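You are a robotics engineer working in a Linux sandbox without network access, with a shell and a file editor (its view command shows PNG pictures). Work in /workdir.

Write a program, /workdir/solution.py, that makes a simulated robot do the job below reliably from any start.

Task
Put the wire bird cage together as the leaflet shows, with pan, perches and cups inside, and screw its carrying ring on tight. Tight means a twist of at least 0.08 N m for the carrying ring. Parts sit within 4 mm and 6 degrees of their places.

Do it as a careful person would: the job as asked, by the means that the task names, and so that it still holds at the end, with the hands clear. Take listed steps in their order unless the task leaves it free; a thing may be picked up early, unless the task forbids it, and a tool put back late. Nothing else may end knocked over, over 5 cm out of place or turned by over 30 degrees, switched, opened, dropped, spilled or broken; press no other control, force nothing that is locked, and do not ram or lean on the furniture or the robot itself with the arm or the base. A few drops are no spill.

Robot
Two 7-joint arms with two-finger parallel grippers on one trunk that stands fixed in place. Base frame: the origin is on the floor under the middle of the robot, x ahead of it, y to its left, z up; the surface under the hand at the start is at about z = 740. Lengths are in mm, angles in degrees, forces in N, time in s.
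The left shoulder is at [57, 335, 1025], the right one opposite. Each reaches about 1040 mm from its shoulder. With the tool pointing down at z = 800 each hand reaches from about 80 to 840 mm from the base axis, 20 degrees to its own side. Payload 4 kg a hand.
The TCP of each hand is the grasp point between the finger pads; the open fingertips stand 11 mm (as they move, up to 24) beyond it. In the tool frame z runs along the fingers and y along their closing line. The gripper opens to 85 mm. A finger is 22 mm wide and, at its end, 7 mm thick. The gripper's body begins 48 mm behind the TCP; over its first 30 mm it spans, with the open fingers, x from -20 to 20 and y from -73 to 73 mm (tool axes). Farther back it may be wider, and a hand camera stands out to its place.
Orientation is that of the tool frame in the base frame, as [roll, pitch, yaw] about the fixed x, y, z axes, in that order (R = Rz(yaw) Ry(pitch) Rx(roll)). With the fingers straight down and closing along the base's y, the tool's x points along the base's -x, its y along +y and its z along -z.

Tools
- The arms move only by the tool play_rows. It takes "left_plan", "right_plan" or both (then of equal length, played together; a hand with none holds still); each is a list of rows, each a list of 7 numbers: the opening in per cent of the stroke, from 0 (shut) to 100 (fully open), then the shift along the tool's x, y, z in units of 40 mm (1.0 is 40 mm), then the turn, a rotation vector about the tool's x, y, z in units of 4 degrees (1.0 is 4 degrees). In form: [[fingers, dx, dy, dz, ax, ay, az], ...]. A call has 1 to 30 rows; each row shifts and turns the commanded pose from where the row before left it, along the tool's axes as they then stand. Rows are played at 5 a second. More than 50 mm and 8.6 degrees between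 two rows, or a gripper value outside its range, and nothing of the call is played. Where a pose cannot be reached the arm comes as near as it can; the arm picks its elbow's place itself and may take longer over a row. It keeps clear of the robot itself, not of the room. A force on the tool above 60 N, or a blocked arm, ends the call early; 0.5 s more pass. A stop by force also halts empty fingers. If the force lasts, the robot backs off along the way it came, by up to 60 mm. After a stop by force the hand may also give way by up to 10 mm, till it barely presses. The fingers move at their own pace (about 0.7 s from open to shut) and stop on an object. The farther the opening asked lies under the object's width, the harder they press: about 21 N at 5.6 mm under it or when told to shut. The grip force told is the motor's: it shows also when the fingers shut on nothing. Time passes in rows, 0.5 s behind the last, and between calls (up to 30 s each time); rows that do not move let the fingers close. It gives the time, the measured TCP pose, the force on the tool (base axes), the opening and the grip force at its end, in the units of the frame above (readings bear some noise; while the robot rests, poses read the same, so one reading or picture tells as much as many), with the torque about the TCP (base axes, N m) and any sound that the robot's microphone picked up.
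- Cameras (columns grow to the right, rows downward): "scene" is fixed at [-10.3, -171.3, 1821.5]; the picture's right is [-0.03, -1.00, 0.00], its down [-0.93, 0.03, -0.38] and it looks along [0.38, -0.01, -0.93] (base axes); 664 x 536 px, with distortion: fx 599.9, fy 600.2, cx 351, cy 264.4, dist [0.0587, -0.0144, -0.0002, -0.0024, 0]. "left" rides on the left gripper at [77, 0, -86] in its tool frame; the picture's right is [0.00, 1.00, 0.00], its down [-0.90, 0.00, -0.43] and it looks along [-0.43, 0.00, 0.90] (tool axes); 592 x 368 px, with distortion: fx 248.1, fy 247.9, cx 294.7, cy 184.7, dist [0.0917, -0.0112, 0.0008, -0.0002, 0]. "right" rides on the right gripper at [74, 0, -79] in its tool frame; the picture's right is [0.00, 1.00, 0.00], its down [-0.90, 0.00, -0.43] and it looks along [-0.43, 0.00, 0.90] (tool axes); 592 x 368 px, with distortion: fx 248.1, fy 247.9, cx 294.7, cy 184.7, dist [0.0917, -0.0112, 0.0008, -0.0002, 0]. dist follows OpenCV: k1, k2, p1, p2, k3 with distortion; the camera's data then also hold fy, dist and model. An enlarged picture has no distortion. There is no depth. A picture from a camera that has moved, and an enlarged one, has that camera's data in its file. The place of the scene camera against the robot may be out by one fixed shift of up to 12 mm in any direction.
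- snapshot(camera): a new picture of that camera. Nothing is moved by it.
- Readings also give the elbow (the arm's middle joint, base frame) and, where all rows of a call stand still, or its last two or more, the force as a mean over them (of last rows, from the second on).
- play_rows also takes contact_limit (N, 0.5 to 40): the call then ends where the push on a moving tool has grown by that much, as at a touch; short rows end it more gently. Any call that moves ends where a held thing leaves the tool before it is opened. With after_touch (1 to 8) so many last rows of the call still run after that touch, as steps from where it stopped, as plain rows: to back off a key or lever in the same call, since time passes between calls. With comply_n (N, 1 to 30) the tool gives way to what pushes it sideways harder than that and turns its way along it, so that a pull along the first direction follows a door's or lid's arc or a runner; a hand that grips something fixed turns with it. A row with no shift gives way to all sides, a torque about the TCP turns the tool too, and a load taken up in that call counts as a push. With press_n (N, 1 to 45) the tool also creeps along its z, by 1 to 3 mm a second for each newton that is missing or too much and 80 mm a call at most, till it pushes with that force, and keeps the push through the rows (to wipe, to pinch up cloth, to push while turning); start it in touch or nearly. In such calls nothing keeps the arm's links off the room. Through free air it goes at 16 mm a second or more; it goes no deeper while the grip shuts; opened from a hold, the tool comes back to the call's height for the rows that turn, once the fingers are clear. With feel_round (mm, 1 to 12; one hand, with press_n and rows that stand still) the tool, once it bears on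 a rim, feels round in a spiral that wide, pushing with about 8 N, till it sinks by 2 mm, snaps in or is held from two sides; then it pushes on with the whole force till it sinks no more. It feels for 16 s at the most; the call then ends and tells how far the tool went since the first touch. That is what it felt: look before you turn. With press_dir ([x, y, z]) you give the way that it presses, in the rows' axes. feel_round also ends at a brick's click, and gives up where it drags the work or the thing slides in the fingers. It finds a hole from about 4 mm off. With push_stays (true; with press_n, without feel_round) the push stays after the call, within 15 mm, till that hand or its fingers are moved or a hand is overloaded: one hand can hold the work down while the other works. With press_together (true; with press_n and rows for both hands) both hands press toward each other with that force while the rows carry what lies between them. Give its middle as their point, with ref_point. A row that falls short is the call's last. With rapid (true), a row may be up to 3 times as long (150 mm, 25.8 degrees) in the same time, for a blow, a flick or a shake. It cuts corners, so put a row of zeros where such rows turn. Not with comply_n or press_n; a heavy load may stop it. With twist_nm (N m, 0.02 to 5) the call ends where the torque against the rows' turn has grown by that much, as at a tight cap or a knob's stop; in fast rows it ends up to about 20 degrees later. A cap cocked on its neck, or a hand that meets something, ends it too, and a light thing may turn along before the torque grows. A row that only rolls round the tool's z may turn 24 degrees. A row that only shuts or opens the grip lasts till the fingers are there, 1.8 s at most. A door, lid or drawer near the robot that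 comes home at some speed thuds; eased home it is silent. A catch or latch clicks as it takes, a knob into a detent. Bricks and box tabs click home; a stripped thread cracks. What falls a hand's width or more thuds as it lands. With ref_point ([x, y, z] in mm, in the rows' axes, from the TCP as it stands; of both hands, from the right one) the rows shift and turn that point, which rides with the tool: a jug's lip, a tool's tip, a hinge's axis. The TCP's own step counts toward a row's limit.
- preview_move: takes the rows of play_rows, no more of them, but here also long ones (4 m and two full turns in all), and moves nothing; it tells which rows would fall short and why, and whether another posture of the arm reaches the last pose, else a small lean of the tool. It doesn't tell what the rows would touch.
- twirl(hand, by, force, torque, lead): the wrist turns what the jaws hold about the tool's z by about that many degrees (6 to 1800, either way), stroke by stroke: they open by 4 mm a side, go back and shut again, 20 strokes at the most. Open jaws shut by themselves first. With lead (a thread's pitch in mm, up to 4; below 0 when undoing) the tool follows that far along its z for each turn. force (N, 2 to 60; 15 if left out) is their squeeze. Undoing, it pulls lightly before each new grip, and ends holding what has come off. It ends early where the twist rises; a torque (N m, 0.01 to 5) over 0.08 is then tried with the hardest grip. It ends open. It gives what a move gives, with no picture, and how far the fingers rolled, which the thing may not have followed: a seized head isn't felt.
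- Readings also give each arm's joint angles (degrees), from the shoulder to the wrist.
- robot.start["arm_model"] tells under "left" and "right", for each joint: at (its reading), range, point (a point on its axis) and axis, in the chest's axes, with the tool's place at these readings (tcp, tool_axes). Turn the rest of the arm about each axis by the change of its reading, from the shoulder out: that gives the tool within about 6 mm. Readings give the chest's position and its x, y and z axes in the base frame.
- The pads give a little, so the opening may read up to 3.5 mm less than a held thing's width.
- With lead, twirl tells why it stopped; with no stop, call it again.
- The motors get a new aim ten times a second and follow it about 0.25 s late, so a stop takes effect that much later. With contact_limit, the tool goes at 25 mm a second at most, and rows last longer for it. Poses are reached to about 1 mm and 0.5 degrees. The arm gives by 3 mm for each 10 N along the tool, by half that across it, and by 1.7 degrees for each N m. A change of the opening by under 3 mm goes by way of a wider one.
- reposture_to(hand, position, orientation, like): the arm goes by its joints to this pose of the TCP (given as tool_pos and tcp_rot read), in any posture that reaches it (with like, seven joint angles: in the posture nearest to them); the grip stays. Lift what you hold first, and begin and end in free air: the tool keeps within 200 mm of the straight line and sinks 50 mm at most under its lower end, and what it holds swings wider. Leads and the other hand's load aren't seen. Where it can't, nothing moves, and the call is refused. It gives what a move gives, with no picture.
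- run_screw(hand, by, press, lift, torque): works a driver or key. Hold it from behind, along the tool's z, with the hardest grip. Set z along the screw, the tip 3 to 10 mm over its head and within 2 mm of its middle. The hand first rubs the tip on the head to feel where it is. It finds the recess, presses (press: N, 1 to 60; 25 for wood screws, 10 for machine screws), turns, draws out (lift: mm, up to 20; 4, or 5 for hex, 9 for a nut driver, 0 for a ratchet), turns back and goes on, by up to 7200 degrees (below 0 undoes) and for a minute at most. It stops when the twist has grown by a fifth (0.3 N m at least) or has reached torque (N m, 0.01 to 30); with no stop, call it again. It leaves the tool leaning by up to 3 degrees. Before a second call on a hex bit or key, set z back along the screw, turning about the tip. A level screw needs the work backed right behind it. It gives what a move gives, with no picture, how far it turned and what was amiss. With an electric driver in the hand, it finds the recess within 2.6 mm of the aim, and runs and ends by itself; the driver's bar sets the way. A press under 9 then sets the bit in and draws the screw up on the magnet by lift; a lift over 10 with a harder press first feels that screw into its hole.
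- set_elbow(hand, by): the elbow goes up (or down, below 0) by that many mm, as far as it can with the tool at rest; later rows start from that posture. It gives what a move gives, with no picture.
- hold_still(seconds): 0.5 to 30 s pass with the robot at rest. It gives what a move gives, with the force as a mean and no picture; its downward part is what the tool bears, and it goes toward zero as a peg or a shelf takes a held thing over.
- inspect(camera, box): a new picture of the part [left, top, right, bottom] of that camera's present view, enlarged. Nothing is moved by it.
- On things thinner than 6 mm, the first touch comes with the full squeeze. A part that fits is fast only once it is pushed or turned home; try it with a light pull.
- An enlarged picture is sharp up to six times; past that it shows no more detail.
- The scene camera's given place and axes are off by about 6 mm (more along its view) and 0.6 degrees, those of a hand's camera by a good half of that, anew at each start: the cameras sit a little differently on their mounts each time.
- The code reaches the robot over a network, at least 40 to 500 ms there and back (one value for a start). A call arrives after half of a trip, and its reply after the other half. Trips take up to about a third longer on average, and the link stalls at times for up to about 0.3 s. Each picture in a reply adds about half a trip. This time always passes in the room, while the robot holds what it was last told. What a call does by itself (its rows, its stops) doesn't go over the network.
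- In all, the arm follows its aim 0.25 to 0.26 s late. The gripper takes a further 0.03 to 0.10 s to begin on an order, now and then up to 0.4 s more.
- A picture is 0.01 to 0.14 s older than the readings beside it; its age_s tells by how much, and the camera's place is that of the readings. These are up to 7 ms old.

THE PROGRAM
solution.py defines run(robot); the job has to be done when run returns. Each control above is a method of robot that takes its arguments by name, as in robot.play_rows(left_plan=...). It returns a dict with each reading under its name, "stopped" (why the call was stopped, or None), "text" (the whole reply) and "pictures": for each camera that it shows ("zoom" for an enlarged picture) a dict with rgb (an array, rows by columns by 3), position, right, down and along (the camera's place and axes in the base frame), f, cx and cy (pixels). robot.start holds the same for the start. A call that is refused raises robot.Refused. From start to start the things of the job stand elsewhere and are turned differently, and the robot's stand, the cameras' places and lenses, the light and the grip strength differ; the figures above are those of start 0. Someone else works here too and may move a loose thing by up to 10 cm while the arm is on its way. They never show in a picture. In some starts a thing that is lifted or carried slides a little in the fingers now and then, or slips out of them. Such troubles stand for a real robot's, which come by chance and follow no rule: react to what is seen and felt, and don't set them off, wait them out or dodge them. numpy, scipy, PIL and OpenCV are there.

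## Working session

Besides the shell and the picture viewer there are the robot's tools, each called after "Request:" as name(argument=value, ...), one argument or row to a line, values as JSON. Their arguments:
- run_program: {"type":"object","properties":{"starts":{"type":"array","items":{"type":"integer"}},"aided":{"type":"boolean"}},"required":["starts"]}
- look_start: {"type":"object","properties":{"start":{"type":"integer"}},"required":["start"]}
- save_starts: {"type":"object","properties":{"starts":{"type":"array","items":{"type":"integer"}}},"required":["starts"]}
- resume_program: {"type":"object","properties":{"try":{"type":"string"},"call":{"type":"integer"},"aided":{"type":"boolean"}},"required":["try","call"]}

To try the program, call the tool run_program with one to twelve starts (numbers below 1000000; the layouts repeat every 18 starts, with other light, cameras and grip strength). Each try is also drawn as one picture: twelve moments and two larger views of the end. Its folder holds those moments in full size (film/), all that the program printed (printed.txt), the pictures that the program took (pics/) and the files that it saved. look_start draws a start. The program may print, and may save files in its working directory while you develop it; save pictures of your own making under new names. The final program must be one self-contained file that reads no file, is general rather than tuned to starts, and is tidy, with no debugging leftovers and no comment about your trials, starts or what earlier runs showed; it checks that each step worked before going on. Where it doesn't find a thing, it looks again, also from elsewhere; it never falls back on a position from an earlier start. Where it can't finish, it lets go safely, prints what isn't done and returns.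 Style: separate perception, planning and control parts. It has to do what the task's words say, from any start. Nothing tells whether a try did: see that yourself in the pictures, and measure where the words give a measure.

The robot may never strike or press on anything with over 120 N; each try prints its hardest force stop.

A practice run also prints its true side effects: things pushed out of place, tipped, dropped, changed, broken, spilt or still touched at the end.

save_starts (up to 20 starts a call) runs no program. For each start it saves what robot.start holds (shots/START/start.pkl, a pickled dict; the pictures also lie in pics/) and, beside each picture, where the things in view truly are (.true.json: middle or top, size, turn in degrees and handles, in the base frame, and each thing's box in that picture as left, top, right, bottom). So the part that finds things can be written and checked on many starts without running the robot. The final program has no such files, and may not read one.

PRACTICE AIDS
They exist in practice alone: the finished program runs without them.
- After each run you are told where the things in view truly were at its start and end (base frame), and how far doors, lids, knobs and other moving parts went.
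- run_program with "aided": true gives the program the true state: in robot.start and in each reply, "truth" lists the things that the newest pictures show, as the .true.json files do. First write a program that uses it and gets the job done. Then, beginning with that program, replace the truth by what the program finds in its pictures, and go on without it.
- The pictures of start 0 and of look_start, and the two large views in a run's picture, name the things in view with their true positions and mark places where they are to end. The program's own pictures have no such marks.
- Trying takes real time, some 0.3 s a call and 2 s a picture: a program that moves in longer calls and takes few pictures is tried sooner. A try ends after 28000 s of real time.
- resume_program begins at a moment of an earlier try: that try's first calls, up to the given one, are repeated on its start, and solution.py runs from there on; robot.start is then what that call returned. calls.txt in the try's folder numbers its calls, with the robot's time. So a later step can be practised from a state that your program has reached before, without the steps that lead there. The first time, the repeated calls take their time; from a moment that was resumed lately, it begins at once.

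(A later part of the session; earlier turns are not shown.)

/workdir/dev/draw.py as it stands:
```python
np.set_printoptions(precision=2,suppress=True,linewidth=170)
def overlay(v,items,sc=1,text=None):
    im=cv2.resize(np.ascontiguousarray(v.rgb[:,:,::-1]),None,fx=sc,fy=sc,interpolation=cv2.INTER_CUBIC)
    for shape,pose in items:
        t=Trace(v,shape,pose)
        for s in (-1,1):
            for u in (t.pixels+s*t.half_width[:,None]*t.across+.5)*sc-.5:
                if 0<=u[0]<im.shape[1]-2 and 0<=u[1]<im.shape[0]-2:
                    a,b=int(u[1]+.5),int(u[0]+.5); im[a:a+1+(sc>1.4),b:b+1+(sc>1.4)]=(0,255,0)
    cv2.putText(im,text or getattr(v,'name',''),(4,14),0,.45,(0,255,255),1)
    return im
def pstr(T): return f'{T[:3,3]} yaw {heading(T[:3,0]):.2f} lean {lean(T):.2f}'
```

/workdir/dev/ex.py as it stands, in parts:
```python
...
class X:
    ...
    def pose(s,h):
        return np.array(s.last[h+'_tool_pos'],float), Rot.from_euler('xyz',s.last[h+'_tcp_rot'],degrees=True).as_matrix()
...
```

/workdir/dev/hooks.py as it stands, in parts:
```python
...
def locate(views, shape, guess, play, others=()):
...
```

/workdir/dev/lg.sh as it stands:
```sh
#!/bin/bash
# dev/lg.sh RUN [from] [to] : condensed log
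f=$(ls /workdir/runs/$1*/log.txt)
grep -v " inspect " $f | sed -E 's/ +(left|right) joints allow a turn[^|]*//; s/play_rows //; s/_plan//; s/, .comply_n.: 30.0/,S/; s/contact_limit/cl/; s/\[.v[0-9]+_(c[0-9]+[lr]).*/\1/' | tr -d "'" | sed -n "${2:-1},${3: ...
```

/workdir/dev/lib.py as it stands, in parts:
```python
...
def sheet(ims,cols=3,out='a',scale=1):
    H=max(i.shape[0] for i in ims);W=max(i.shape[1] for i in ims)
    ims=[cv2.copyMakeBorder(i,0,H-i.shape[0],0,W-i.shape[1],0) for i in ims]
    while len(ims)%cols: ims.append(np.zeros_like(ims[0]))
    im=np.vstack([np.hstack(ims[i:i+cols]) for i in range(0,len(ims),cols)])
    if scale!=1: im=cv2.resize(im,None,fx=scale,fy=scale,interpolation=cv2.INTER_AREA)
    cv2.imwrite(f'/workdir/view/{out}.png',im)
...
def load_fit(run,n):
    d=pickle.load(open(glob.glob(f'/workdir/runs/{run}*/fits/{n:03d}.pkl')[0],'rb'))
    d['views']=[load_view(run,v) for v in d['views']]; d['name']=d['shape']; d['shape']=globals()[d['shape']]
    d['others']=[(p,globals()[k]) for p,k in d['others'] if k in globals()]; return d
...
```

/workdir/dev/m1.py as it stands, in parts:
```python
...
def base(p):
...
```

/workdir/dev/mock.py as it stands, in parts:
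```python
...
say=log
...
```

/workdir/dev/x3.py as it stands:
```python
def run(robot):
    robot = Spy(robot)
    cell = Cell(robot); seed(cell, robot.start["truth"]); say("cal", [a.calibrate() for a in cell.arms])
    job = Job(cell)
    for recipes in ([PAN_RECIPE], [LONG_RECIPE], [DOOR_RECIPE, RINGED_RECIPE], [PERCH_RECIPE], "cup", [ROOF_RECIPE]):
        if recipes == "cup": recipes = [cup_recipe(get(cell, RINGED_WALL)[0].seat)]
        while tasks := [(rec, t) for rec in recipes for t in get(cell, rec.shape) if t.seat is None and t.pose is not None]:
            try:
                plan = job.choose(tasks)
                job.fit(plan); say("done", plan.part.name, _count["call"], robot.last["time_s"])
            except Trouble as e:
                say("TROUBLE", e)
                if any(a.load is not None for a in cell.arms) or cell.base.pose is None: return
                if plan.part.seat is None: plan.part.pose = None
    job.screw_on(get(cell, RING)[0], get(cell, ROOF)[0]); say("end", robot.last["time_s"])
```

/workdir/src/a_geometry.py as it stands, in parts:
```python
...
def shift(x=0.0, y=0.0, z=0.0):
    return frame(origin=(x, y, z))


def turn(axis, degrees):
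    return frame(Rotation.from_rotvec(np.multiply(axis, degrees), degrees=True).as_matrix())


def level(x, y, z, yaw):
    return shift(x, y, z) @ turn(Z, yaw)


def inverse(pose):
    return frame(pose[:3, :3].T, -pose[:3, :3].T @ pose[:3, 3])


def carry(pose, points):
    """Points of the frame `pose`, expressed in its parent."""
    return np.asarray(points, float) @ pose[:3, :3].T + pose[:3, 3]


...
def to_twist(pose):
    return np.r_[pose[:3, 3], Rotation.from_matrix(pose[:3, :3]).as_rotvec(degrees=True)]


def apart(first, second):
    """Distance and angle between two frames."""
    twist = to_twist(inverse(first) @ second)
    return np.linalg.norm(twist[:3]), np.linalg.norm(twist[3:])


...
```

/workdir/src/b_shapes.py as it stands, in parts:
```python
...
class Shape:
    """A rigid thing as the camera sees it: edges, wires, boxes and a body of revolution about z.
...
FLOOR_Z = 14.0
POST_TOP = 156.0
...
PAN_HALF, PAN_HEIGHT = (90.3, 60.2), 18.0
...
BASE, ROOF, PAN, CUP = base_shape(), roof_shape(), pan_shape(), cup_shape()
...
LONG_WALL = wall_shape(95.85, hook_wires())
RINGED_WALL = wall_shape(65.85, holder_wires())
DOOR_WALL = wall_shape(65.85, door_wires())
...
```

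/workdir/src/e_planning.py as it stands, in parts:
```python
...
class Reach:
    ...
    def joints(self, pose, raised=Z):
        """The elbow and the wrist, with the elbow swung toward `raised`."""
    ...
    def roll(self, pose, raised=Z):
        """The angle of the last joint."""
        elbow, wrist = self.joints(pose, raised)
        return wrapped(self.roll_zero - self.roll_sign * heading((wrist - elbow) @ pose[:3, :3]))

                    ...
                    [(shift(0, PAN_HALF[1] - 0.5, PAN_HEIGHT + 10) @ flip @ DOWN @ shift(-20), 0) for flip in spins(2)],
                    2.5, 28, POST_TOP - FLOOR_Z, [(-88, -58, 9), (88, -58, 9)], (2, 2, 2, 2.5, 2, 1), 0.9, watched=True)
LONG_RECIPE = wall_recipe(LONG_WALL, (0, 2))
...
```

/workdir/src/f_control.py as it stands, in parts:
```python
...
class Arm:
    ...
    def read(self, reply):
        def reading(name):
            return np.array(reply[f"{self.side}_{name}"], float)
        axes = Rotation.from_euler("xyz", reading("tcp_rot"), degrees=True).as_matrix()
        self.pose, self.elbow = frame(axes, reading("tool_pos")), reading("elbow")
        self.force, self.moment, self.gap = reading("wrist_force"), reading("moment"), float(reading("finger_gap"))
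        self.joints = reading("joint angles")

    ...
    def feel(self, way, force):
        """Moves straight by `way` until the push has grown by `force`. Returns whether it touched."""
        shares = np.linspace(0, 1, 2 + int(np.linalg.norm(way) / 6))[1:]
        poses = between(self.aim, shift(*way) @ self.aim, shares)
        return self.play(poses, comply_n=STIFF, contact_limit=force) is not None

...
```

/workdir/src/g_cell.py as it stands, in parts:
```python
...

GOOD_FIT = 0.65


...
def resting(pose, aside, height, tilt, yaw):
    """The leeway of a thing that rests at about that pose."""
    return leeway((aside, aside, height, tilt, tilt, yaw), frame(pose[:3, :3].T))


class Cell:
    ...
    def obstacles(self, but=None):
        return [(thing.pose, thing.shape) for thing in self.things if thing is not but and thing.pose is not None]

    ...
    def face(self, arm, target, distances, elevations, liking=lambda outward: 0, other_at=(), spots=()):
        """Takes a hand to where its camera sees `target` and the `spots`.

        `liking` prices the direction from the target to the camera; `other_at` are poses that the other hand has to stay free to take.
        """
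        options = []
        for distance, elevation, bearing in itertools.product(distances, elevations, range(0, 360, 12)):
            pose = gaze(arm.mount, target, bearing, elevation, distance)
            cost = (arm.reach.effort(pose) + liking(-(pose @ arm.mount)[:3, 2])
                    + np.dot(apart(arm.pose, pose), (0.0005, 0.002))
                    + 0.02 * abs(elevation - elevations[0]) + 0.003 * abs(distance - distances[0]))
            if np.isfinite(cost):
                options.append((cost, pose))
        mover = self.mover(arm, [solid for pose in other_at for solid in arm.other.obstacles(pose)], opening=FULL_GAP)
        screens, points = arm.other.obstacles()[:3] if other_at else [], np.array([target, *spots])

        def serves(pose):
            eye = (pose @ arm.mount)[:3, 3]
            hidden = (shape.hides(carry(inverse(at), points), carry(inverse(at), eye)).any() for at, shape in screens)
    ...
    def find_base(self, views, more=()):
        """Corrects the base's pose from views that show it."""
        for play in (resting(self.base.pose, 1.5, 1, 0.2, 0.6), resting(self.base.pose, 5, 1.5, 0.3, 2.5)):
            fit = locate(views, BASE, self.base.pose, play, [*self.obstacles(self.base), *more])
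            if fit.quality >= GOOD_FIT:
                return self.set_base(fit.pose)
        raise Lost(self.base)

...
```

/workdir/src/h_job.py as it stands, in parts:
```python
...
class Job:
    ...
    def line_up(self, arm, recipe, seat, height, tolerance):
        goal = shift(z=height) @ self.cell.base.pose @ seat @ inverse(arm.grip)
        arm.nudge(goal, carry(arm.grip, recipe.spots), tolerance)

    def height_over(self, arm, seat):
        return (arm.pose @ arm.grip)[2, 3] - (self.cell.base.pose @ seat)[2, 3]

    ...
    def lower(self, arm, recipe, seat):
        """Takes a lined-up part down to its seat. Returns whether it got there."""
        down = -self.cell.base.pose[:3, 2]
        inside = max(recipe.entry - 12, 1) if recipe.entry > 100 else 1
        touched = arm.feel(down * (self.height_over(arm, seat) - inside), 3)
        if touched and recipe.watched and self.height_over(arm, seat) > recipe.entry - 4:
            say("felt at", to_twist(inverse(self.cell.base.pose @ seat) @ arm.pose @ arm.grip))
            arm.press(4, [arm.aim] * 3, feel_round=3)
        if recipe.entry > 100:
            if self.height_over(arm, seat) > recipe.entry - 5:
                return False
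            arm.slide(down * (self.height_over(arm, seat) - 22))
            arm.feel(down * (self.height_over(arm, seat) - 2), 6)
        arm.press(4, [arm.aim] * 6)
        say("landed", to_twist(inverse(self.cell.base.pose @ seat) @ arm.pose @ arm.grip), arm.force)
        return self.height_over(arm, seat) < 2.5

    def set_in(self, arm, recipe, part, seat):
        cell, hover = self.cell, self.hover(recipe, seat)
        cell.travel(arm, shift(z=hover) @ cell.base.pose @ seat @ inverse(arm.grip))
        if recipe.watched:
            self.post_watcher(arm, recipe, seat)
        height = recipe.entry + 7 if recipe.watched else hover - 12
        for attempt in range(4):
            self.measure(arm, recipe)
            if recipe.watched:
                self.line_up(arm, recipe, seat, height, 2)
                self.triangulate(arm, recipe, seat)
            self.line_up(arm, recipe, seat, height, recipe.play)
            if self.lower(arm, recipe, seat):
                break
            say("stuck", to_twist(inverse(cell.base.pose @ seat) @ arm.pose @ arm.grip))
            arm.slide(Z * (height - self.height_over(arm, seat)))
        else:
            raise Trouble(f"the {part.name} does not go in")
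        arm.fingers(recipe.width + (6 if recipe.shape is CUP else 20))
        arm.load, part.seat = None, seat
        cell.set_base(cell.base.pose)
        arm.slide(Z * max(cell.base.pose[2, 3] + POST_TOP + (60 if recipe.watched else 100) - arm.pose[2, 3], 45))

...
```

View /workdir/view/a.png

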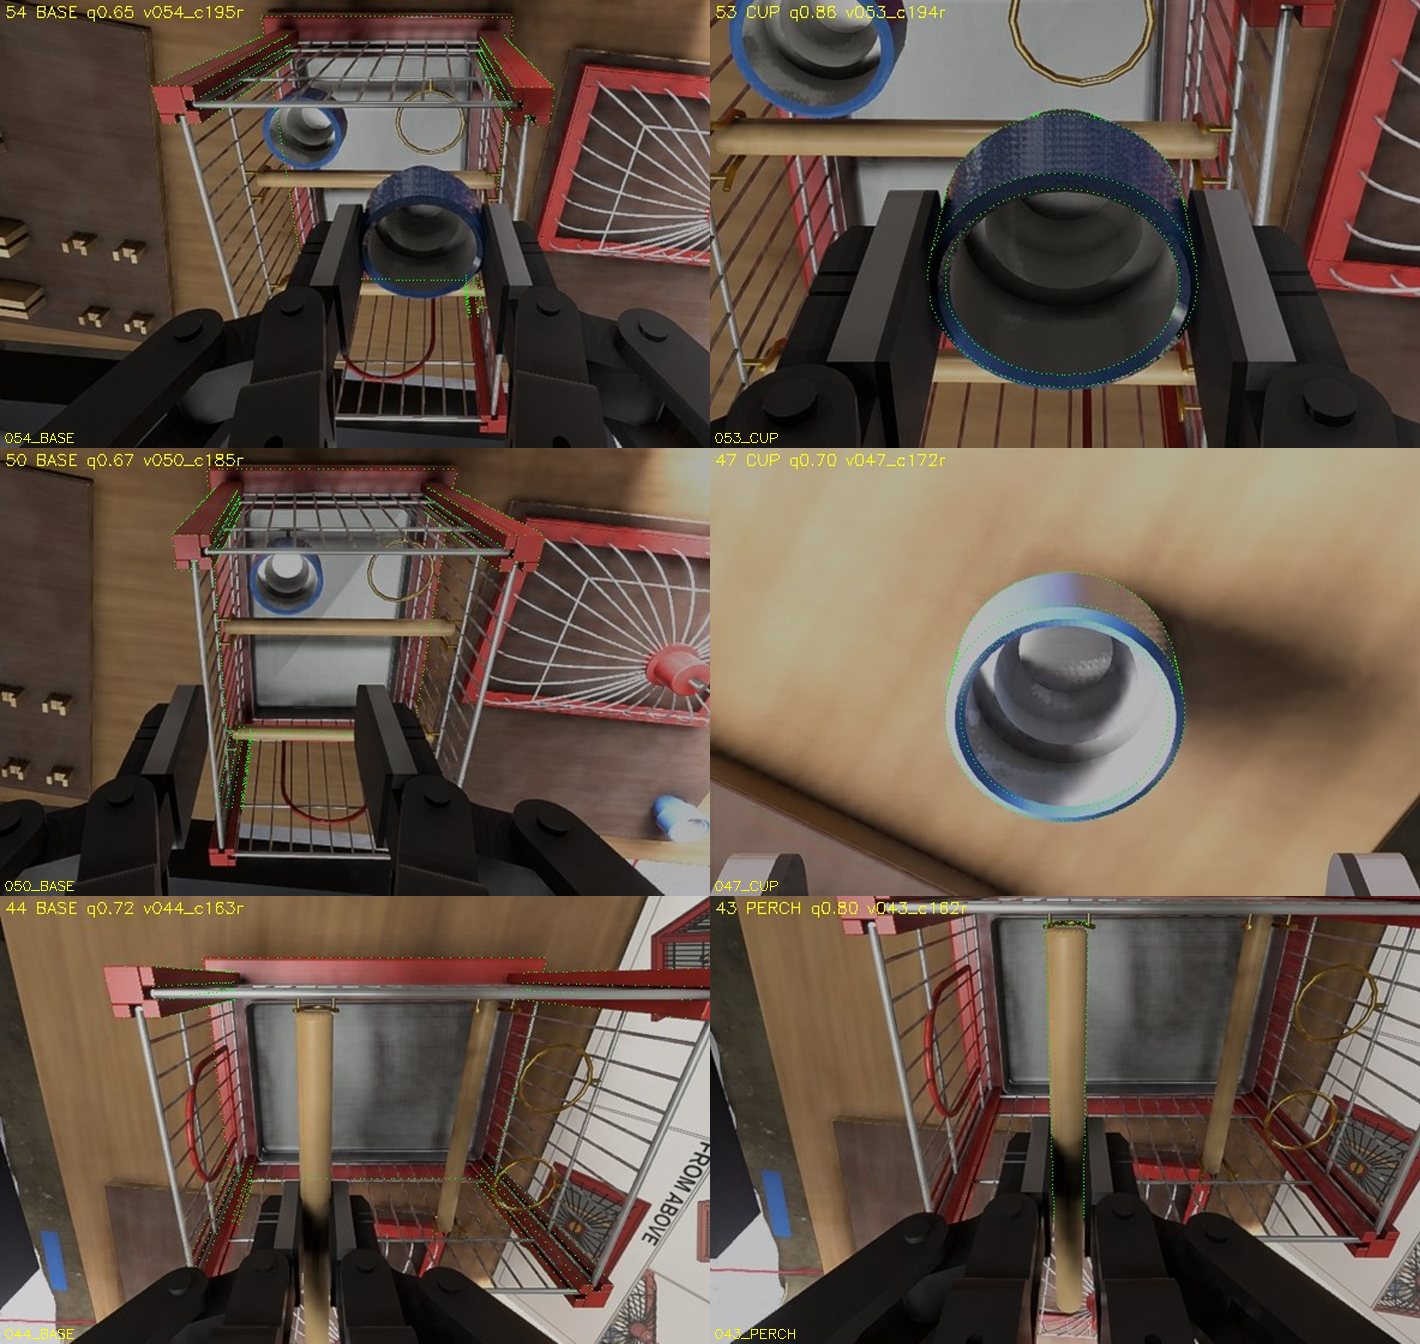

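```bash
cd /workdir; W=200 dev/lg.sh 020 | sed -n '8,34p'; echo; W=200 dev/lg.sh 020 | grep -B22 "check ringed"
```

```text
7 15.2 {right: 5,S, cl: 4}  r [435.5, -365.5, 778.2] [-180.0, -0.5, -90.0] F[0.5, 0.3, 0.3] M[-0.01, 0.02, -0.01] gap 28.0 J[11, 36, 23, 120, -27, 29, -58]
8 16.5 {right: 1}  r [435.6, -365.4, 778.5] [-180.0, -0.5, -90.0] F[0.0, -0.2, 0.6] M[0.02, -0.02, -0.05] gap 2.9 J[12, 36, 23, 120, -27, 29, -58]
9 18.1 {right: 5,S}  r [435.5, -364.8, 823.2] [-179.8, -0.3, -90.0] F[-0.4, 0.8, -0.4] M[0.02, -0.08, -0.03] gap 2.9 J[15, 30, 28, 118, -23, 36, -62]
10 24.2 {right: 21}  r [506.1, -94.4, 947.3] [179.7, -0.2, 6.0] F[0.6, -0.2, -1.5] M[0.09, 0.03, 0.02] gap 2.9 J[32, 31, 6, 83, -3, 66, -19]
11 31.9 {left: 30}  l [546.6, 92.4, 1014.9] [154.5, 29.3, 39.5] F[-0.3, -0.1, -0.1] M[0.01, 0.01, -0.01] gap 85.3 J[-4, 33, -16, 81, -32, 68, -43]
12 33.7 {left: 6}  l [553.0, 55.3, 1009.9] [-179.9, 44.6, 84.0] F[0.5, 0.7, 0.4] M[-0.02, 0.02, -0.04] gap 85.3 J[0, 35, -10, 82, -42, 68, -74]
  fit 3 PAN q=0.99 n=161 [ 532.89 -152.43  918.32] yaw 6.26 lean 0.43 moved [ 1.42 -0.67 -1.03  0.6   0.03  0.45] c13l
  fit 4 BASE q=0.81 n=600 [ 532.38 -151.71  740.52] yaw -173.42 lean 0.07 moved [-0.51 -1.24  0.52 -0.01  0.07  0.58] c13l
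14 35.5 {right: 2,S}  r [505.2, -94.0, 931.7] [179.3, -0.5, 6.4] F[0.4, -0.1, -2.0] M[0.08, 0.02, 0.02] gap 2.9 J[32, 32, 6, 85, -3, 63, -19]
17 44.0 {left: 30}  l [391.4, 12.2, 1045.4] [-145.8, -1.4, -131.7] F[0.5, 0.1, 0.5] M[0.04, -0.02, -0.01] gap 85.3 J[-6, 3, -51, 115, 6, 29, 83]
18 47.6 {left: 15}  l [322.8, -61.3, 1056.1] [179.7, 36.4, 155.6] F[-0.4, -0.8, 0.0] M[0.02, 0.0, 0.01] gap 85.3 J[22, 14, -61, 108, 54, 56, 95]
  fit 5 PAN q=0.98 n=774 [ 531.88 -151.48  902.52] yaw 6.48 lean 0.07 moved [-1.04  0.07 -1.25 -0.18  0.32 -0.28] c15l
  fit 6 BASE q=0.93 n=387 [ 532.18 -153.51  739.58] yaw -172.92 lean 0.32 moved [ 0.4   1.76 -0.94 -0.07  0.24  0.49] c15l
21 50.3 {right: 1,S}  r [504.0, -96.7, 932.7] [179.5, -0.5, 6.9] F[-0.3, -0.1, -1.1] M[0.07, 0.0, -0.05] gap 2.9 J[32, 31, 6, 86, -3, 63, -18]
22 51.2 {right: 1,S}  r [506.0, -96.2, 932.6] [179.5, -0.5, 6.9] F[0.5, -0.4, -1.0] M[0.05, 0.04, -0.02] gap 2.9 J[32, 32, 6, 85, -3, 63, -18]
23 52.6 {right: 4,S, cl: 3}  r [506.0, -96.0, 914.0] [179.5, -0.5, 6.9] F[-0.4, -0.4, -1.0] M[0.05, 0.0, -0.01] gap 2.9 J[32, 33, 6, 87, -3, 60, -18]
24 54.6 {right: 7,S}  r [507.2, -95.7, 805.5] [179.5, -0.8, 6.9] F[-0.3, 0.1, -1.0] M[0.09, 0.05, 0.0] gap 2.9 J[31, 42, 5, 94, -4, 44, -18]
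25 56.0 {right: 4,S, cl: 6}  r [507.4, -95.8, 785.9] [179.5, -0.9, 6.9] F[0.2, 0.1, -0.3] M[0.04, 0.05, 0.03] gap 2.9 J[31, 44, 5, 94, -4, 42, -18]
26 57.9 {right: 6, press_n: 4, press_dir: [-0.015707317311820675, -0.008725458927345824, 0.9998385602432891]}  r [507.8, -95.8, 783.4] [179.5, -0.7, 6.9] F[0.5, -0.7, 3.1] M[0.0, 0.29, -0.03] gap 2.9 
## landed [ 2.85  0.1  -0.45 -0.05  0.23 -0.1 ] [ 0.5 -0.7  3.1]
27 59.3 {right: 1}  r [507.6, -95.8, 783.2] [179.5, -0.7, 6.9] F[0.3, -0.1, -0.2] M[-0.01, -0.05, -0.01] gap 22.8 J[31, 44, 5, 94, -4, 42, -18]
28 62.0 {right: 10,S}  r [508.4, -95.1, 955.7] [179.5, -0.8, 6.9] F[-0.5, -1.0, -0.1] M[0.01, 0.0, -0.01] gap 22.8 J[31, 30, 6, 82, -2, 67, -19]
  fit 7 BASE q=0.87 n=600 [ 529.92 -152.24  740.82] yaw -173.58 lean 0.12 moved [ 2.08 -1.54  1.25 -0.04 -0.31 -0.65] c29l
  fit 8 PAN q=0.98 n=140 [ 530.12 -150.09  757.5 ] yaw 6.81 lean 0.09 moved [ 0.43  2.15  2.67 -0.2   0.05  0.39] c29l
## check tin pan 0.98 [ 0.43  2.15  2.67 -0.2   0.05  0.39]
## done tin pan 29 62.0
30 69.5 {left: 30}  l [450.9, 163.0, 975.2] [-163.3, -16.1, 26.6] F[0.1, -0.6, 0.1] M[-0.01, 0.01, 0.0] gap 27.5 J[30, 26, -11, 92, 27, 75, -80]

114 233.4 {left: 30}  l [628.3, -135.6, 1066.2] [180.0, -44.8, -83.5] F[-0.1, 0.3, -0.2] M[-0.01, 0.02, 0.0] gap 2.8 J[11, 47, -33, 55, -14, 56, 59]
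115 234.2 {left: 1}  l [628.8, -133.5, 1060.6] [180.0, -44.7, -83.5] F[0.4, 0.0, -1.1] M[0.0, -0.02, 0.03] gap 2.8 J[11, 47, -34, 56, -14, 55, 60]
116 237.7 {right: 12}  r [467.6, -69.3, 1063.5] [179.9, 29.5, 155.9] F[0.2, 0.5, 0.7] M[0.01, -0.04, -0.03] gap 85.2 J[28, 19, -31, 90, 41, 72, 86]
  fit 31 RINGED_WALL q=0.90 n=528 [ 628.97 -140.71  922.07] yaw 96.36 lean 0.34 moved [-0.71  0.88  1.97  0.17 -0.08 -0.25] c117r
  fit 32 BASE q=0.68 n=600 [ 530.74 -152.8   741.57] yaw -173.51 lean 0.04 moved [0.24 0.92 1.17 0.17 0.05 0.05] c117r
118 239.4 {left: 2,S}  l [630.1, -134.2, 1044.6] [-179.8, -44.8, -84.0] F[-0.1, -0.2, 0.4] M[0.01, 0.02, 0.0] gap 2.8 J[10, 48, -34, 57, -14, 53, 61]
119 240.2 {left: 1,S}  l [629.7, -133.5, 1042.6] [-179.9, -44.7, -83.4] F[-0.3, 0.9, 0.1] M[-0.03, 0.03, -0.04] gap 2.8 J[10, 48, -34, 58, -14, 53, 61]
122 248.0 {right: 30}  r [480.9, -201.4, 1062.6] [-152.9, -0.4, -68.1] F[-0.1, 0.1, 0.4] M[0.0, -0.01, -0.03] gap 85.2 J[13, 1, -2, 109, -4, 43, -80]
123 250.8 {right: 11}  r [485.7, -248.6, 1064.3] [179.9, 29.4, -143.9] F[1.0, -0.6, 0.4] M[0.0, 0.05, -0.03] gap 85.2 J[4, 1, 6, 110, -24, 48, -129]
  fit 33 RINGED_WALL q=0.97 n=1938 [ 630.68 -141.59  903.49] yaw 96.46 lean 0.14 moved [-0.7  -0.85 -0.38 -0.04  0.18  0.03] c120r
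  fit 34 BASE q=0.91 n=1596 [ 531.14 -153.64  741.47] yaw -173.79 lean 0.28 moved [-0.3   0.88 -0.09  0.28 -0.15 -0.28] c120r
126 254.3 {left: 1,S}  l [628.7, -135.4, 1043.5] [-179.9, -44.7, -83.5] F[-0.6, 0.9, -0.3] M[0.01, 0.03, -0.03] gap 2.8 J[10, 48, -34, 58, -14, 52, 61]
127 255.2 {left: 1,S}  l [629.5, -134.9, 1043.3] [-179.9, -44.7, -83.4] F[-0.5, 0.1, -0.1] M[-0.01, 0.02, -0.02] gap 2.8 J[10, 48, -34, 57, -14, 53, 61]
128 256.6 {left: 4,S, cl: 3}  l [630.1, -135.3, 1024.0] [180.0, -44.7, -83.4] F[-0.2, 0.4, -1.0] M[-0.01, 0.03, 0.0] gap 2.8 J[10, 49, -34, 60, -14, 50, 62]
129 258.6 {left: 7,S}  l [630.1, -135.1, 916.2] [-179.9, -45.1, -83.5] F[0.8, 2.4, -0.4] M[0.02, -0.02, -0.06] gap 2.8 J[8, 56, -36, 68, -14, 37, 70]
130 260.1 {left: 4,S, cl: 6}  l [630.3, -136.0, 896.9] [-179.8, -45.2, -83.6] F[1.7, 2.5, 0.3] M[-0.06, -0.03, -0.06] gap 2.8 J[8, 58, -37, 69, -14, 35, 71]
131 261.9 {left: 6, press_n: 4, press_dir: [-0.7095707365365209, 0.0024596324022244653, 0.7046299170908548]}  l [630.3, -136.2, 894.3] [-179.7, -45.2, -83.7] F[-0.4, 3.0, 4.2] M[0.13, 0.05, -0.06] gap
## landed [-2.45 -1.21  0.04 -0.27  0.12  0.19] [-0.4  3.   4.2]
132 263.4 {left: 1}  l [630.2, -136.2, 894.2] [-179.9, -45.2, -83.6] F[-0.3, 0.3, -0.7] M[0.04, 0.02, -0.03] gap 22.7 J[8, 58, -37, 69, -14, 35, 71]
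133 265.0 {left: 5,S}  l [630.8, -136.1, 957.9] [-179.7, -45.2, -83.7] F[-0.2, 0.4, -0.5] M[0.01, -0.05, 0.01] gap 22.7 J[8, 53, -36, 66, -14, 42, 67]
  fit 35 BASE q=0.75 n=600 [ 531.42 -154.31  741.97] yaw -173.89 lean 0.08 moved [-0.21  0.7   0.49 -0.19  0.21 -0.1 ] c134r
  fit 36 RINGED_WALL q=0.84 n=532 [ 630.99 -143.64  755.92] yaw 96.81 lean 0.18 moved [-0.   -0.15 -0.16  0.15 -0.21  0.69] c134r
## check ringed cage wall 0.84 [-0.   -0.15 -0.16  0.15 -0.21  0.69]
```

```bash
cd /workdir; cat > dev/m23.py <<'PYEOF'
from lib import *
def merged(parts):
    lines=[BASE.lines]
    for seat,shape in parts:
        k=shape.lines[shape.lines[:,6]>=1]
        lines.append(np.c_[carry(seat,k[:,:3]),carry(seat,k[:,3:6]),k[:,6]])
    return Shape(np.vstack(lines),BASE.boxes,bulk=BASE.bulk)
true=level(531.6,-153.8,741,-173.8)
rng=np.random.default_rng(0)
for n in (24,28,30,32,35,38,39,44,45,49,50,54):
    d=load_fit('020',n)
    if d['name']!='BASE': continue
    walls=[(inverse(d['guess'])@p,s) for p,s in d['others'] if s in (LONG_WALL,DOOR_WALL,RINGED_WALL) and abs(p[2,3]-755)<4 and apart(p,true)[0]<110]
    C=merged(walls); out=[]
    for sh in (BASE,C):
        f=locate(d['views'],sh,d['guess'],d['play'],d['others'])
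        null=[]
        for k in range(4):
            a=rng.uniform(0,360); g=shift(*(turn(Z,a)[:3,0]*rng.uniform(25,50)))@d['guess']@turn(Z,rng.uniform(-10,10))
            null.append(locate(d['views'],sh,g,resting(g,5,1.5,.3,2.5),d['others']).quality)
        out.append(f"q={f.quality:.2f} err={to_twist(inverse(true)@f.pose)} null={np.round(null,2)}")
    print(n,len(walls),' | '.join(out))
PYEOF
cd dev; sed -i '1a import numpy; numpy.set_printoptions(precision=1,suppress=True,linewidth=200)' m23.py; sed -i 's/null={np.round(null,2)}/null={[int(100*x) for x in null]}/' m23.py; time python3 m23.py
```

```text
28 3 q=0.79 err=[ 0.5 -2.  -0.6 -0.2 -0.   0.2] null=[33, 37, 36, 44] | q=0.79 err=[-0.1 -1.4 -0.7 -0.1 -0.   0.3] null=[44, 29, 37, 35]
32 3 q=0.68 err=[ 0.7 -1.1  0.6 -0.   0.   0.3] null=[43, 36, 25, 27] | q=0.74 err=[ 0.8 -0.8  0.5 -0.1  0.1  0.4] null=[30, 31, 40, 41]
35 4 q=0.75 err=[ 0.2  0.5  1.   0.   0.1 -0.1] null=[37, 37, 44, 37] | q=0.75 err=[ 0.3  0.5  1.2  0.1  0.1 -0.1] null=[41, 48, 31, 38]
39 4 q=0.74 err=[-1.1  1.   0.9  0.1  0.2 -0.2] null=[29, 47, 39, 41] | q=0.66 err=[-0.5  1.   0.9  0.  -0.1 -0.2] null=[22, 46, 28, 34]
44 4 q=0.72 err=[-0.2  1.1  0.7  0.1 -0.  -0. ] null=[25, 34, 37, 35] | q=0.71 err=[ 0.   1.   1.6  0.1 -0.1 -0. ] null=[46, 34, 33, 31]
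45 4 q=0.66 err=[ 0.   0.3  0.6 -0.  -0.1 -0.1] null=[31, 31, 32, 35] | q=0.65 err=[-0.2  0.5  1.   0.1  0.1 -0.1] null=[33, 20, 43, 18]
49 4 q=0.68 err=[ 0.1  0.3  0.6 -0.  -0.1  0.1] null=[39, 33, 41, 41] | q=0.73 err=[-0.   0.3  0.7  0.  -0.1  0.1] null=[38, 44, 39, 25]
50 4 q=0.67 err=[ 0.4 -0.5  1.6 -0.4 -0.2  0. ] null=[36, 33, 36, 35] | q=0.71 err=[ 0.3  0.1  1.6 -0.  -0.1 -0. ] null=[33, 36, 21, 39]
54 4 q=0.65 err=[-0.1  0.2  1.1 -0.1 -0.1 -0.2] null=[54, 48, 33, 30] | q=0.70 err=[-0.3  0.3  1.9 -0.  -0.1  0. ] null=[38, 25, 28, 39]
real	0m32.246s
user	0m51.415s
sys	0m1.139s
```

```bash
cd /workdir; python3 - <<'PYEOF'
p='src/g_cell.py'; s=open(p).read()
s=s.replace("GOOD_FIT = 0.65\n","GOOD_FIT, FAIR_FIT = 0.6, 0.5     # the lesser one will do where there is little leeway\n")
s=s.replace('''        for play in (resting(self.base.pose, 1.5, 1, 0.2, 0.6), resting(self.base.pose, 5, 1.5, 0.3, 2.5)):
            fit = locate(views, BASE, self.base.pose, play, [*self.obstacles(self.base), *more])
            if fit.quality >= GOOD_FIT:
''','''        for spread, enough in (((1.5, 1, 0.2, 0.6), FAIR_FIT), ((5, 1.5, 0.3, 2.5), GOOD_FIT)):
            fit = locate(views, BASE, self.base.pose, resting(self.base.pose, *spread),
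                         [*self.obstacles(self.base), *more])
            if fit.quality >= enough:
''')
s=s.replace('''                    + np.dot(apart(arm.pose, pose), (0.0005, 0.002))
''','''                    + 0.0005 * apart(arm.pose, pose)[0] + 0.003 * abs(arm.reach.roll(pose) - arm.joints[6])
''')
open(p,'w').write(s)
p='src/e_planning.py'; s=open(p).read()
s=s.replace("2.5, 28, POST_TOP - FLOOR_Z, [(-88, -58, 9), (88, -58, 9)]","2.5, 28, 6, [(-75, -45, PAN_HEIGHT), (75, -45, PAN_HEIGHT)]")
open(p,'w').write(s)
p='src/h_job.py'; s=open(p).read()
s=s.replace("down = -self.cell.base.pose[:3, 2]","down = -Z")
s=s.replace('''                self.line_up(arm, recipe, seat, height, 2)
''','''                self.line_up(arm, recipe, seat, hover - 15, 1.2 if recipe.shape is PAN else 2)
                if recipe.shape is PAN and arm.feel(Z * (height - self.height_over(arm, seat)), 3):
                    say("pan met something")
''')
open(p,'w').write(s)
PYEOF
grep -n "roll_zero\|def roll" -A1 src/e_planning.py | head; sed -i 's/s.d\[h+._elbow.\]=s.R\[h\].joints(s.T\[h\])\[0\];/&  s.d[h+"_joint angles"]=[0]*6+[s.R[h].roll(s.T[h])];/' dev/mock.py; dev/build.sh dev/xcommon.py dev/x3.py; cd dev; python3 t3.py 3
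```

```text
20:        self.roll_zero = model["at"][6] + self.roll_sign * heading((points[5] - points[3]) @ tool)
21-        self.most_bend, self.most_roll = model["range"][5][1], model["range"][6][1]
--
32:    def roll(self, pose, raised=Z):
33-        """The angle of the last joint."""
--
35:        return wrapped(self.roll_zero - self.roll_sign * heading((wrist - elbow) @ pose[:3, :3]))
36-
1456 solution.py
3 tin:r0/0.6 cage:l0/0.2 cage:r0/1.2 door:r0/0.3 cage:r0/0.3 wood:r0/1.5 wood:r0/1.5 feed:r0/0.1 feed:r0/0.1 cage:r0/0.2 t=342 calls=207 cpu=29
```

Request:
run_program(
  starts=[3],
  aided=true,
)

```text
start 3: the program ran to its end; ended at 436 s after 222 calls; force stops 0; side effects: none; picture: runs/021_start3/film.png
truly, at the start (base frame, mm): cage base middle [395.0, -168.0, 818.0], turned -164.0 degrees; tin pan middle [351.0, -469.0, 758.0], turned -93.0 degrees; cage roof middle [567.0, -619.0, 789.0], turned 61.0 degrees; long cage wall middle [563.0, 176.0, 819.0], turned -89.0 degrees; long cage wall middle [493.0, 175.0, 819.0], turned -89.0 degrees; ringed cage wall middle [415.0, 174.0, 817.0], turned -89.0 degrees; cage door wall middle [319.0, 172.0, 819.0], turned -89.0 degrees; wooden perch middle [351.0, 66.0, 764.0], turned -89.0 degrees; blue feed cup middle [298.0, -640.0, 765.0], turned 13.0 degrees; wooden perch middle [352.0, 23.0, 764.0], turned -89.0 degrees; blue feed cup middle [380.0, -673.0, 756.0], turned 34.0 degrees; carrying ring middle [226.0, -453.0, 765.0], turned -89.0 degrees; parts board middle [430.0, 139.0, 755.0], turned -89.0 degrees; leaflet middle [754.0, -180.0, 873.0], turned -95.0 degrees; parts board middle [447.0, -509.0, 744.0], turned -93.0 degrees
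truly, at the end (base frame, mm): cage base middle [395.0, -168.0, 818.0], turned -164.0 degrees; tin pan middle [396.0, -169.0, 763.0], turned 16.0 degrees; cage roof middle [523.0, -514.0, 791.0], turned 96.0 degrees; long cage wall middle [377.0, -105.0, 824.0], turned -164.0 degrees; long cage wall middle [415.0, -232.0, 824.0], turned 16.0 degrees; ringed cage wall middle [319.0, -191.0, 824.0], turned -74.0 degrees; cage door wall middle [491.0, -140.0, 824.0], turned 106.0 degrees; wooden perch middle [434.0, -157.0, 846.0], turned -164.0 degrees; blue feed cup middle [314.0, -161.0, 855.0], turned 106.0 degrees; wooden perch middle [358.0, -181.0, 846.0], turned -164.0 degrees; blue feed cup middle [331.0, -219.0, 855.0], turned 107.0 degrees; carrying ring middle [226.0, -453.0, 765.0], turned -89.0 degrees; parts board middle [447.0, -509.0, 744.0], turned -93.0 degrees; leaflet middle [754.0, -180.0, 873.0], turned -95.0 degrees
cal [np.True_, np.True_]
landed [-0.05  0.3   0.67  0.36  0.22  0.13] [0.5 0.1 5.1]
check tin pan 0.97 [ 0.32 -1.99 -0.41  0.64 -0.31  0.69]
done tin pan 26 52.1
landed [ 0.23 -0.17  4.13  0.17  0.07 -0.05] [ 0.  -0.1  0.8]
stuck [ 0.23 -0.17  4.13  0.17  0.07 -0.05]
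felt at [ -0.16  -0.8  139.38  -0.15  -0.31  -0.06]
landed [ 0.01  0.35  0.38 -0.05 -0.31 -0.06] [0.2 0.5 3.1]
check long cage wall 0.93 [-0.34 -0.33  0.05 -0.03  0.07 -0.47]
done long cage wall 65 126.2
landed [ 0.32  0.44  0.88  0.13 -0.17 -0.06] [-1.1 -0.7  2.5]
check long cage wall 0.92 [ 0.58 -0.23  1.36 -0.45 -0.15  0.25]
done long cage wall 91 185.3
landed [-0.02 -0.6   0.21  0.09 -0.01  0.04] [-1.4 -0.8  2.5]
check cage door wall 0.81 [-0.53 -0.99  0.59 -0.35  0.24 -0.08]
done cage door wall 118 245.7
landed [-0.29  0.16  0.62  0.37  0.12 -0.19] [2.1 0.5 3.4]
check ringed cage wall 0.64 [ 0.52  0.01 -0.37 -0.3   0.19 -0.16]
done ringed cage wall 145 299.4
landed [-0.14  0.81  0.32 -0.13 -0.35 -0.02] [-0.7 -0.3  4.3]
check wooden perch 0.96 [-0.11 -1.38  0.05  0.46 -0.15  0.01]
done wooden perch 165 334.6
landed [-0.38  1.37  0.61 -0.08  0.02 -0.12] [-1.  -0.2  5.3]
check wooden perch 0.96 [-0.56  0.71  0.32  1.1   0.09  0.01]
done wooden perch 183 364.7
landed [-0.14  0.28 -1.22 -0.17 -0.33 -0.11] [0.2 0.  3.5]
check blue feed cup 0.83 [ 0.19  0.31 -1.67 -0.46 -1.37  0.14]
done blue feed cup 199 392.8
landed [-0.23 -0.85 -0.25 -0.25  0.12 -0.18] [-0.3 -1.1  3.1]
check blue feed cup 0.86 [ 0.46  0.42 -3.67 -0.61 -0.9  -0.05]
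done blue feed cup 215 420.4
TROUBLE the right hand ended 273 mm and 69 degrees short: stopped in row 12 (right hand): the held thing left the tool; the commanded pose is now the measured one
```

```bash
cd /workdir; W=220 dev/lg.sh 021 | tail -10; W=220 dev/lg.sh 021 | grep -B7 -A3 "## stuck"
```

```text
## check blue feed cup 0.86 [ 0.46  0.42 -3.67 -0.61 -0.9  -0.05]
## done blue feed cup 215 420.4
216 425.3 {right: 15}  r [568.7, -618.7, 889.2] [-179.6, 0.1, 1.2] F[-0.2, -0.4, -0.6] M[0.04, 0.0, 0.0] gap 49.7 J[-30, 45, 0, 68, 0, 67, 31]
  fit 61 ROOF q=0.83 n=600 [ 565.86 -616.63  748.72] yaw 61.33 lean 3.27 moved [ 1.52  2.15 -2.28  3.1  -1.04  0.35] c217r
218 427.1 {right: 4,S}  r [569.6, -620.5, 857.4] [-177.8, 1.7, 1.3] F[0.1, 0.0, -0.2] M[-0.01, 0.01, -0.02] gap 49.7 J[-30, 49, 0, 67, -1, 67, 32]
219 428.8 {right: 5,S, cl: 4}  r [569.1, -619.6, 831.9] [-177.8, 1.8, 1.3] F[0.4, 0.8, 0.6] M[0.0, -0.02, -0.04] gap 49.7 J[-30, 50, 0, 68, -1, 64, 32]
220 430.0 {right: 1}  r [569.1, -619.8, 832.3] [-177.8, 1.7, 1.3] F[-0.4, -0.6, -0.5] M[-0.06, 0.03, 0.06] gap 25.6 J[-30, 50, 0, 68, -1, 64, 32]
221 431.6 {right: 5,S}  r [568.8, -620.0, 877.2] [-177.9, 1.7, 1.3] F[-0.1, 1.3, -1.3] M[-0.02, -0.03, 0.0] gap 25.6 J[-30, 48, 0, 66, -1, 70, 32]
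222 436.2 {right: 25}  r [481.6, -425.8, 971.9] [-179.2, -0.7, 66.9] F[0.6, -0.4, 0.9] M[0.01, 0.02, 0.0] gap 0.0 J[-27, 23, -19, 94, 7, 65, 73] STOP stopped in row 12 (right hand): the held thing left the tool; the comm
## TROUBLE the right hand ended 273 mm and 69 degrees short: stopped in row 12 (right hand): the held thing left the tool; the commanded pose is now the measured one
  fit 12 LONG_WALL q=0.95 n=1772 [ 375.56 -101.79  904.09] yaw -163.85 lean 0.15 moved [-0.23 -0.35 -0.19  0.01 -0.01  0.03] c38r
  fit 13 BASE q=0.96 n=1536 [ 395.49 -169.24  741.76] yaw -163.89 lean 0.09 moved [-0.36  0.35  0.15  0.05 -0.02 -0.08] c38r
43 87.3 {left: 4,S, cl: 3}  l [374.6, -100.6, 1034.6] [-179.9, -0.1, -163.9] F[-0.6, 1.3, -1.5] M[0.01, -0.01, 0.03] gap 2.5 J[36, 36, -36, 64, 20, 85, 96]
44 89.3 {left: 7,S}  l [374.8, -100.8, 927.4] [-179.9, -0.1, -163.9] F[-0.5, -0.3, -1.0] M[-0.01, 0.0, 0.01] gap 2.5 J[35, 41, -35, 77, 23, 69, 93]
45 90.7 {left: 4,S, cl: 6}  l [374.9, -101.6, 908.9] [-179.8, 0.0, -163.8] F[0.7, 0.9, 3.5] M[-0.02, 0.0, 0.02] gap 2.5 J[35, 42, -34, 79, 24, 66, 92]
46 92.5 {left: 6, press_n: 4, press_dir: [-0.0, 0.003490651415223637, 0.9999939076577904]}  l [374.7, -100.9, 909.0] [-179.7, 0.0, -163.9] F[0.0, -0.1, 0.8] M[0.02, -0.07, 0.0] gap 2.5 J[35, 42, -34, 79, 24, 66, 92]
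## landed [ 0.23 -0.17  4.13  0.17  0.07 -0.05] [ 0.  -0.1  0.8]
## stuck [ 0.23 -0.17  4.13  0.17  0.07 -0.05]
47 94.9 {left: 9,S}  l [374.8, -101.0, 1052.5] [-179.8, -0.1, -163.9] F[-0.9, 0.3, -0.6] M[-0.04, 0.03, -0.02] gap 2.5 J[36, 36, -36, 62, 20, 88, 96]
  fit 14 LONG_WALL q=0.98 n=600 [ 376.62 -101.8   900.18] yaw -163.84 lean 0.13 moved [-1.01  0.29 -3.11 -0.18 -0.14  0.11] c48r
  fit 15 BASE q=0.90 n=600 [ 396.29 -169.    741.91] yaw -163.93 lean 0.16 moved [-0.83 -0.01  0.15  0.02  0.08 -0.03] c48r
```

View /workdir/runs/021_start3/film.png

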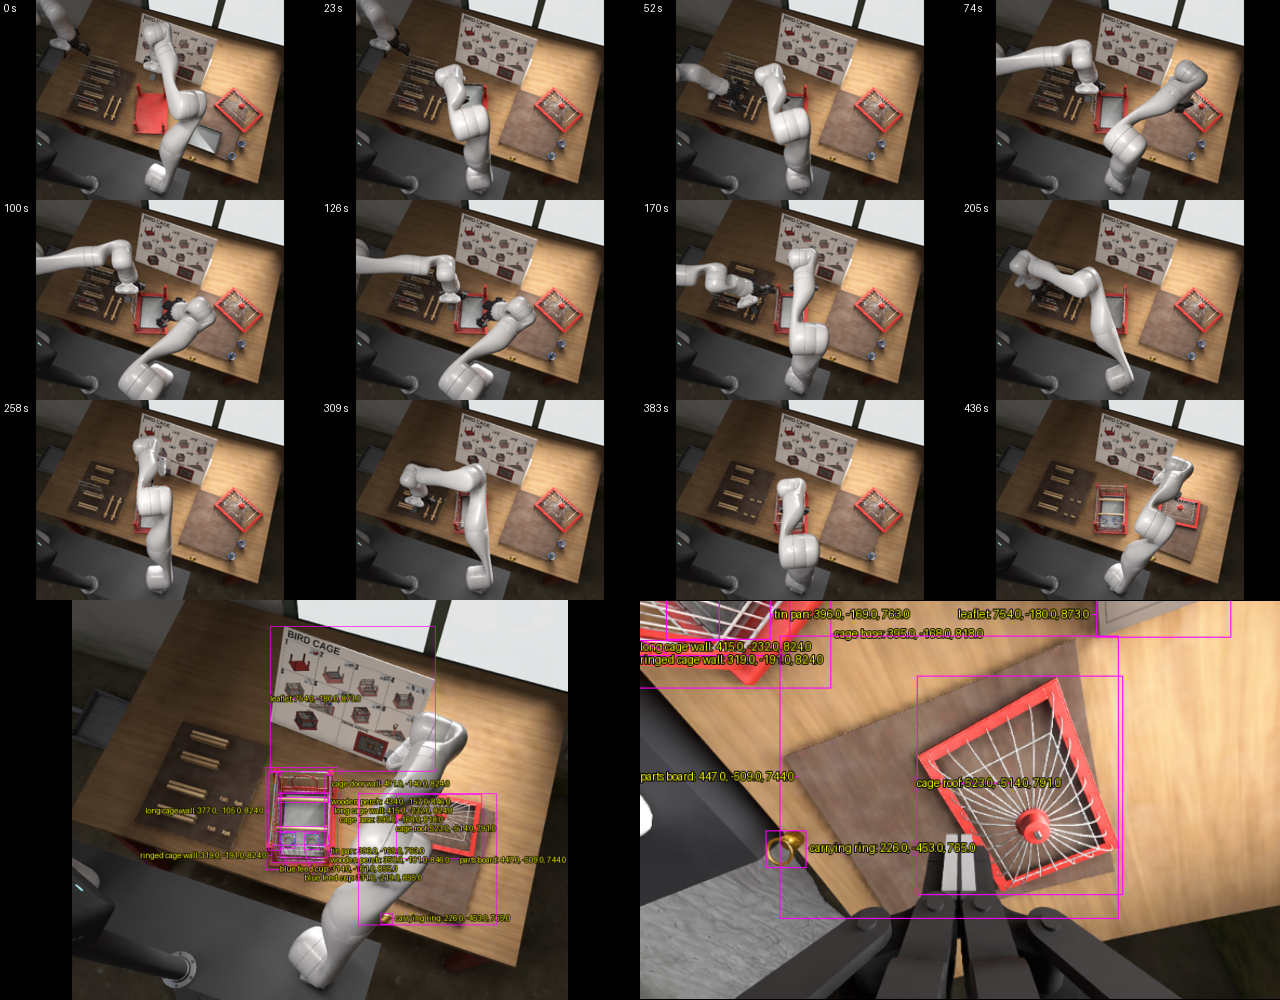

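```bash
cd /workdir
ls runs/021_start3/fits | grep DOOR.*jpg; ls runs/020_start1/fits | grep DOOR.*jpg; cd dev; python3 - <<'PYEOF'
from lib import *
ims=[]
for run in ('020','021'):
    for f in sorted(glob.glob(f'/workdir/runs/{run}*/fits/*DOOR*.jpg'))[:3]:
        d=load_fit(run,int(os.path.basename(f)[:3])); ims.append(d['views'][0].rgb[...,::-1].copy())
sheet(ims,2,'a',1.3)
PYEOF
```

```text
027_DOOR_WALL.jpg
028_DOOR_WALL.jpg
030_DOOR_WALL.jpg
033_DOOR_WALL.jpg
023_DOOR_WALL.jpg
024_DOOR_WALL.jpg
026_DOOR_WALL.jpg
029_DOOR_WALL.jpg
```

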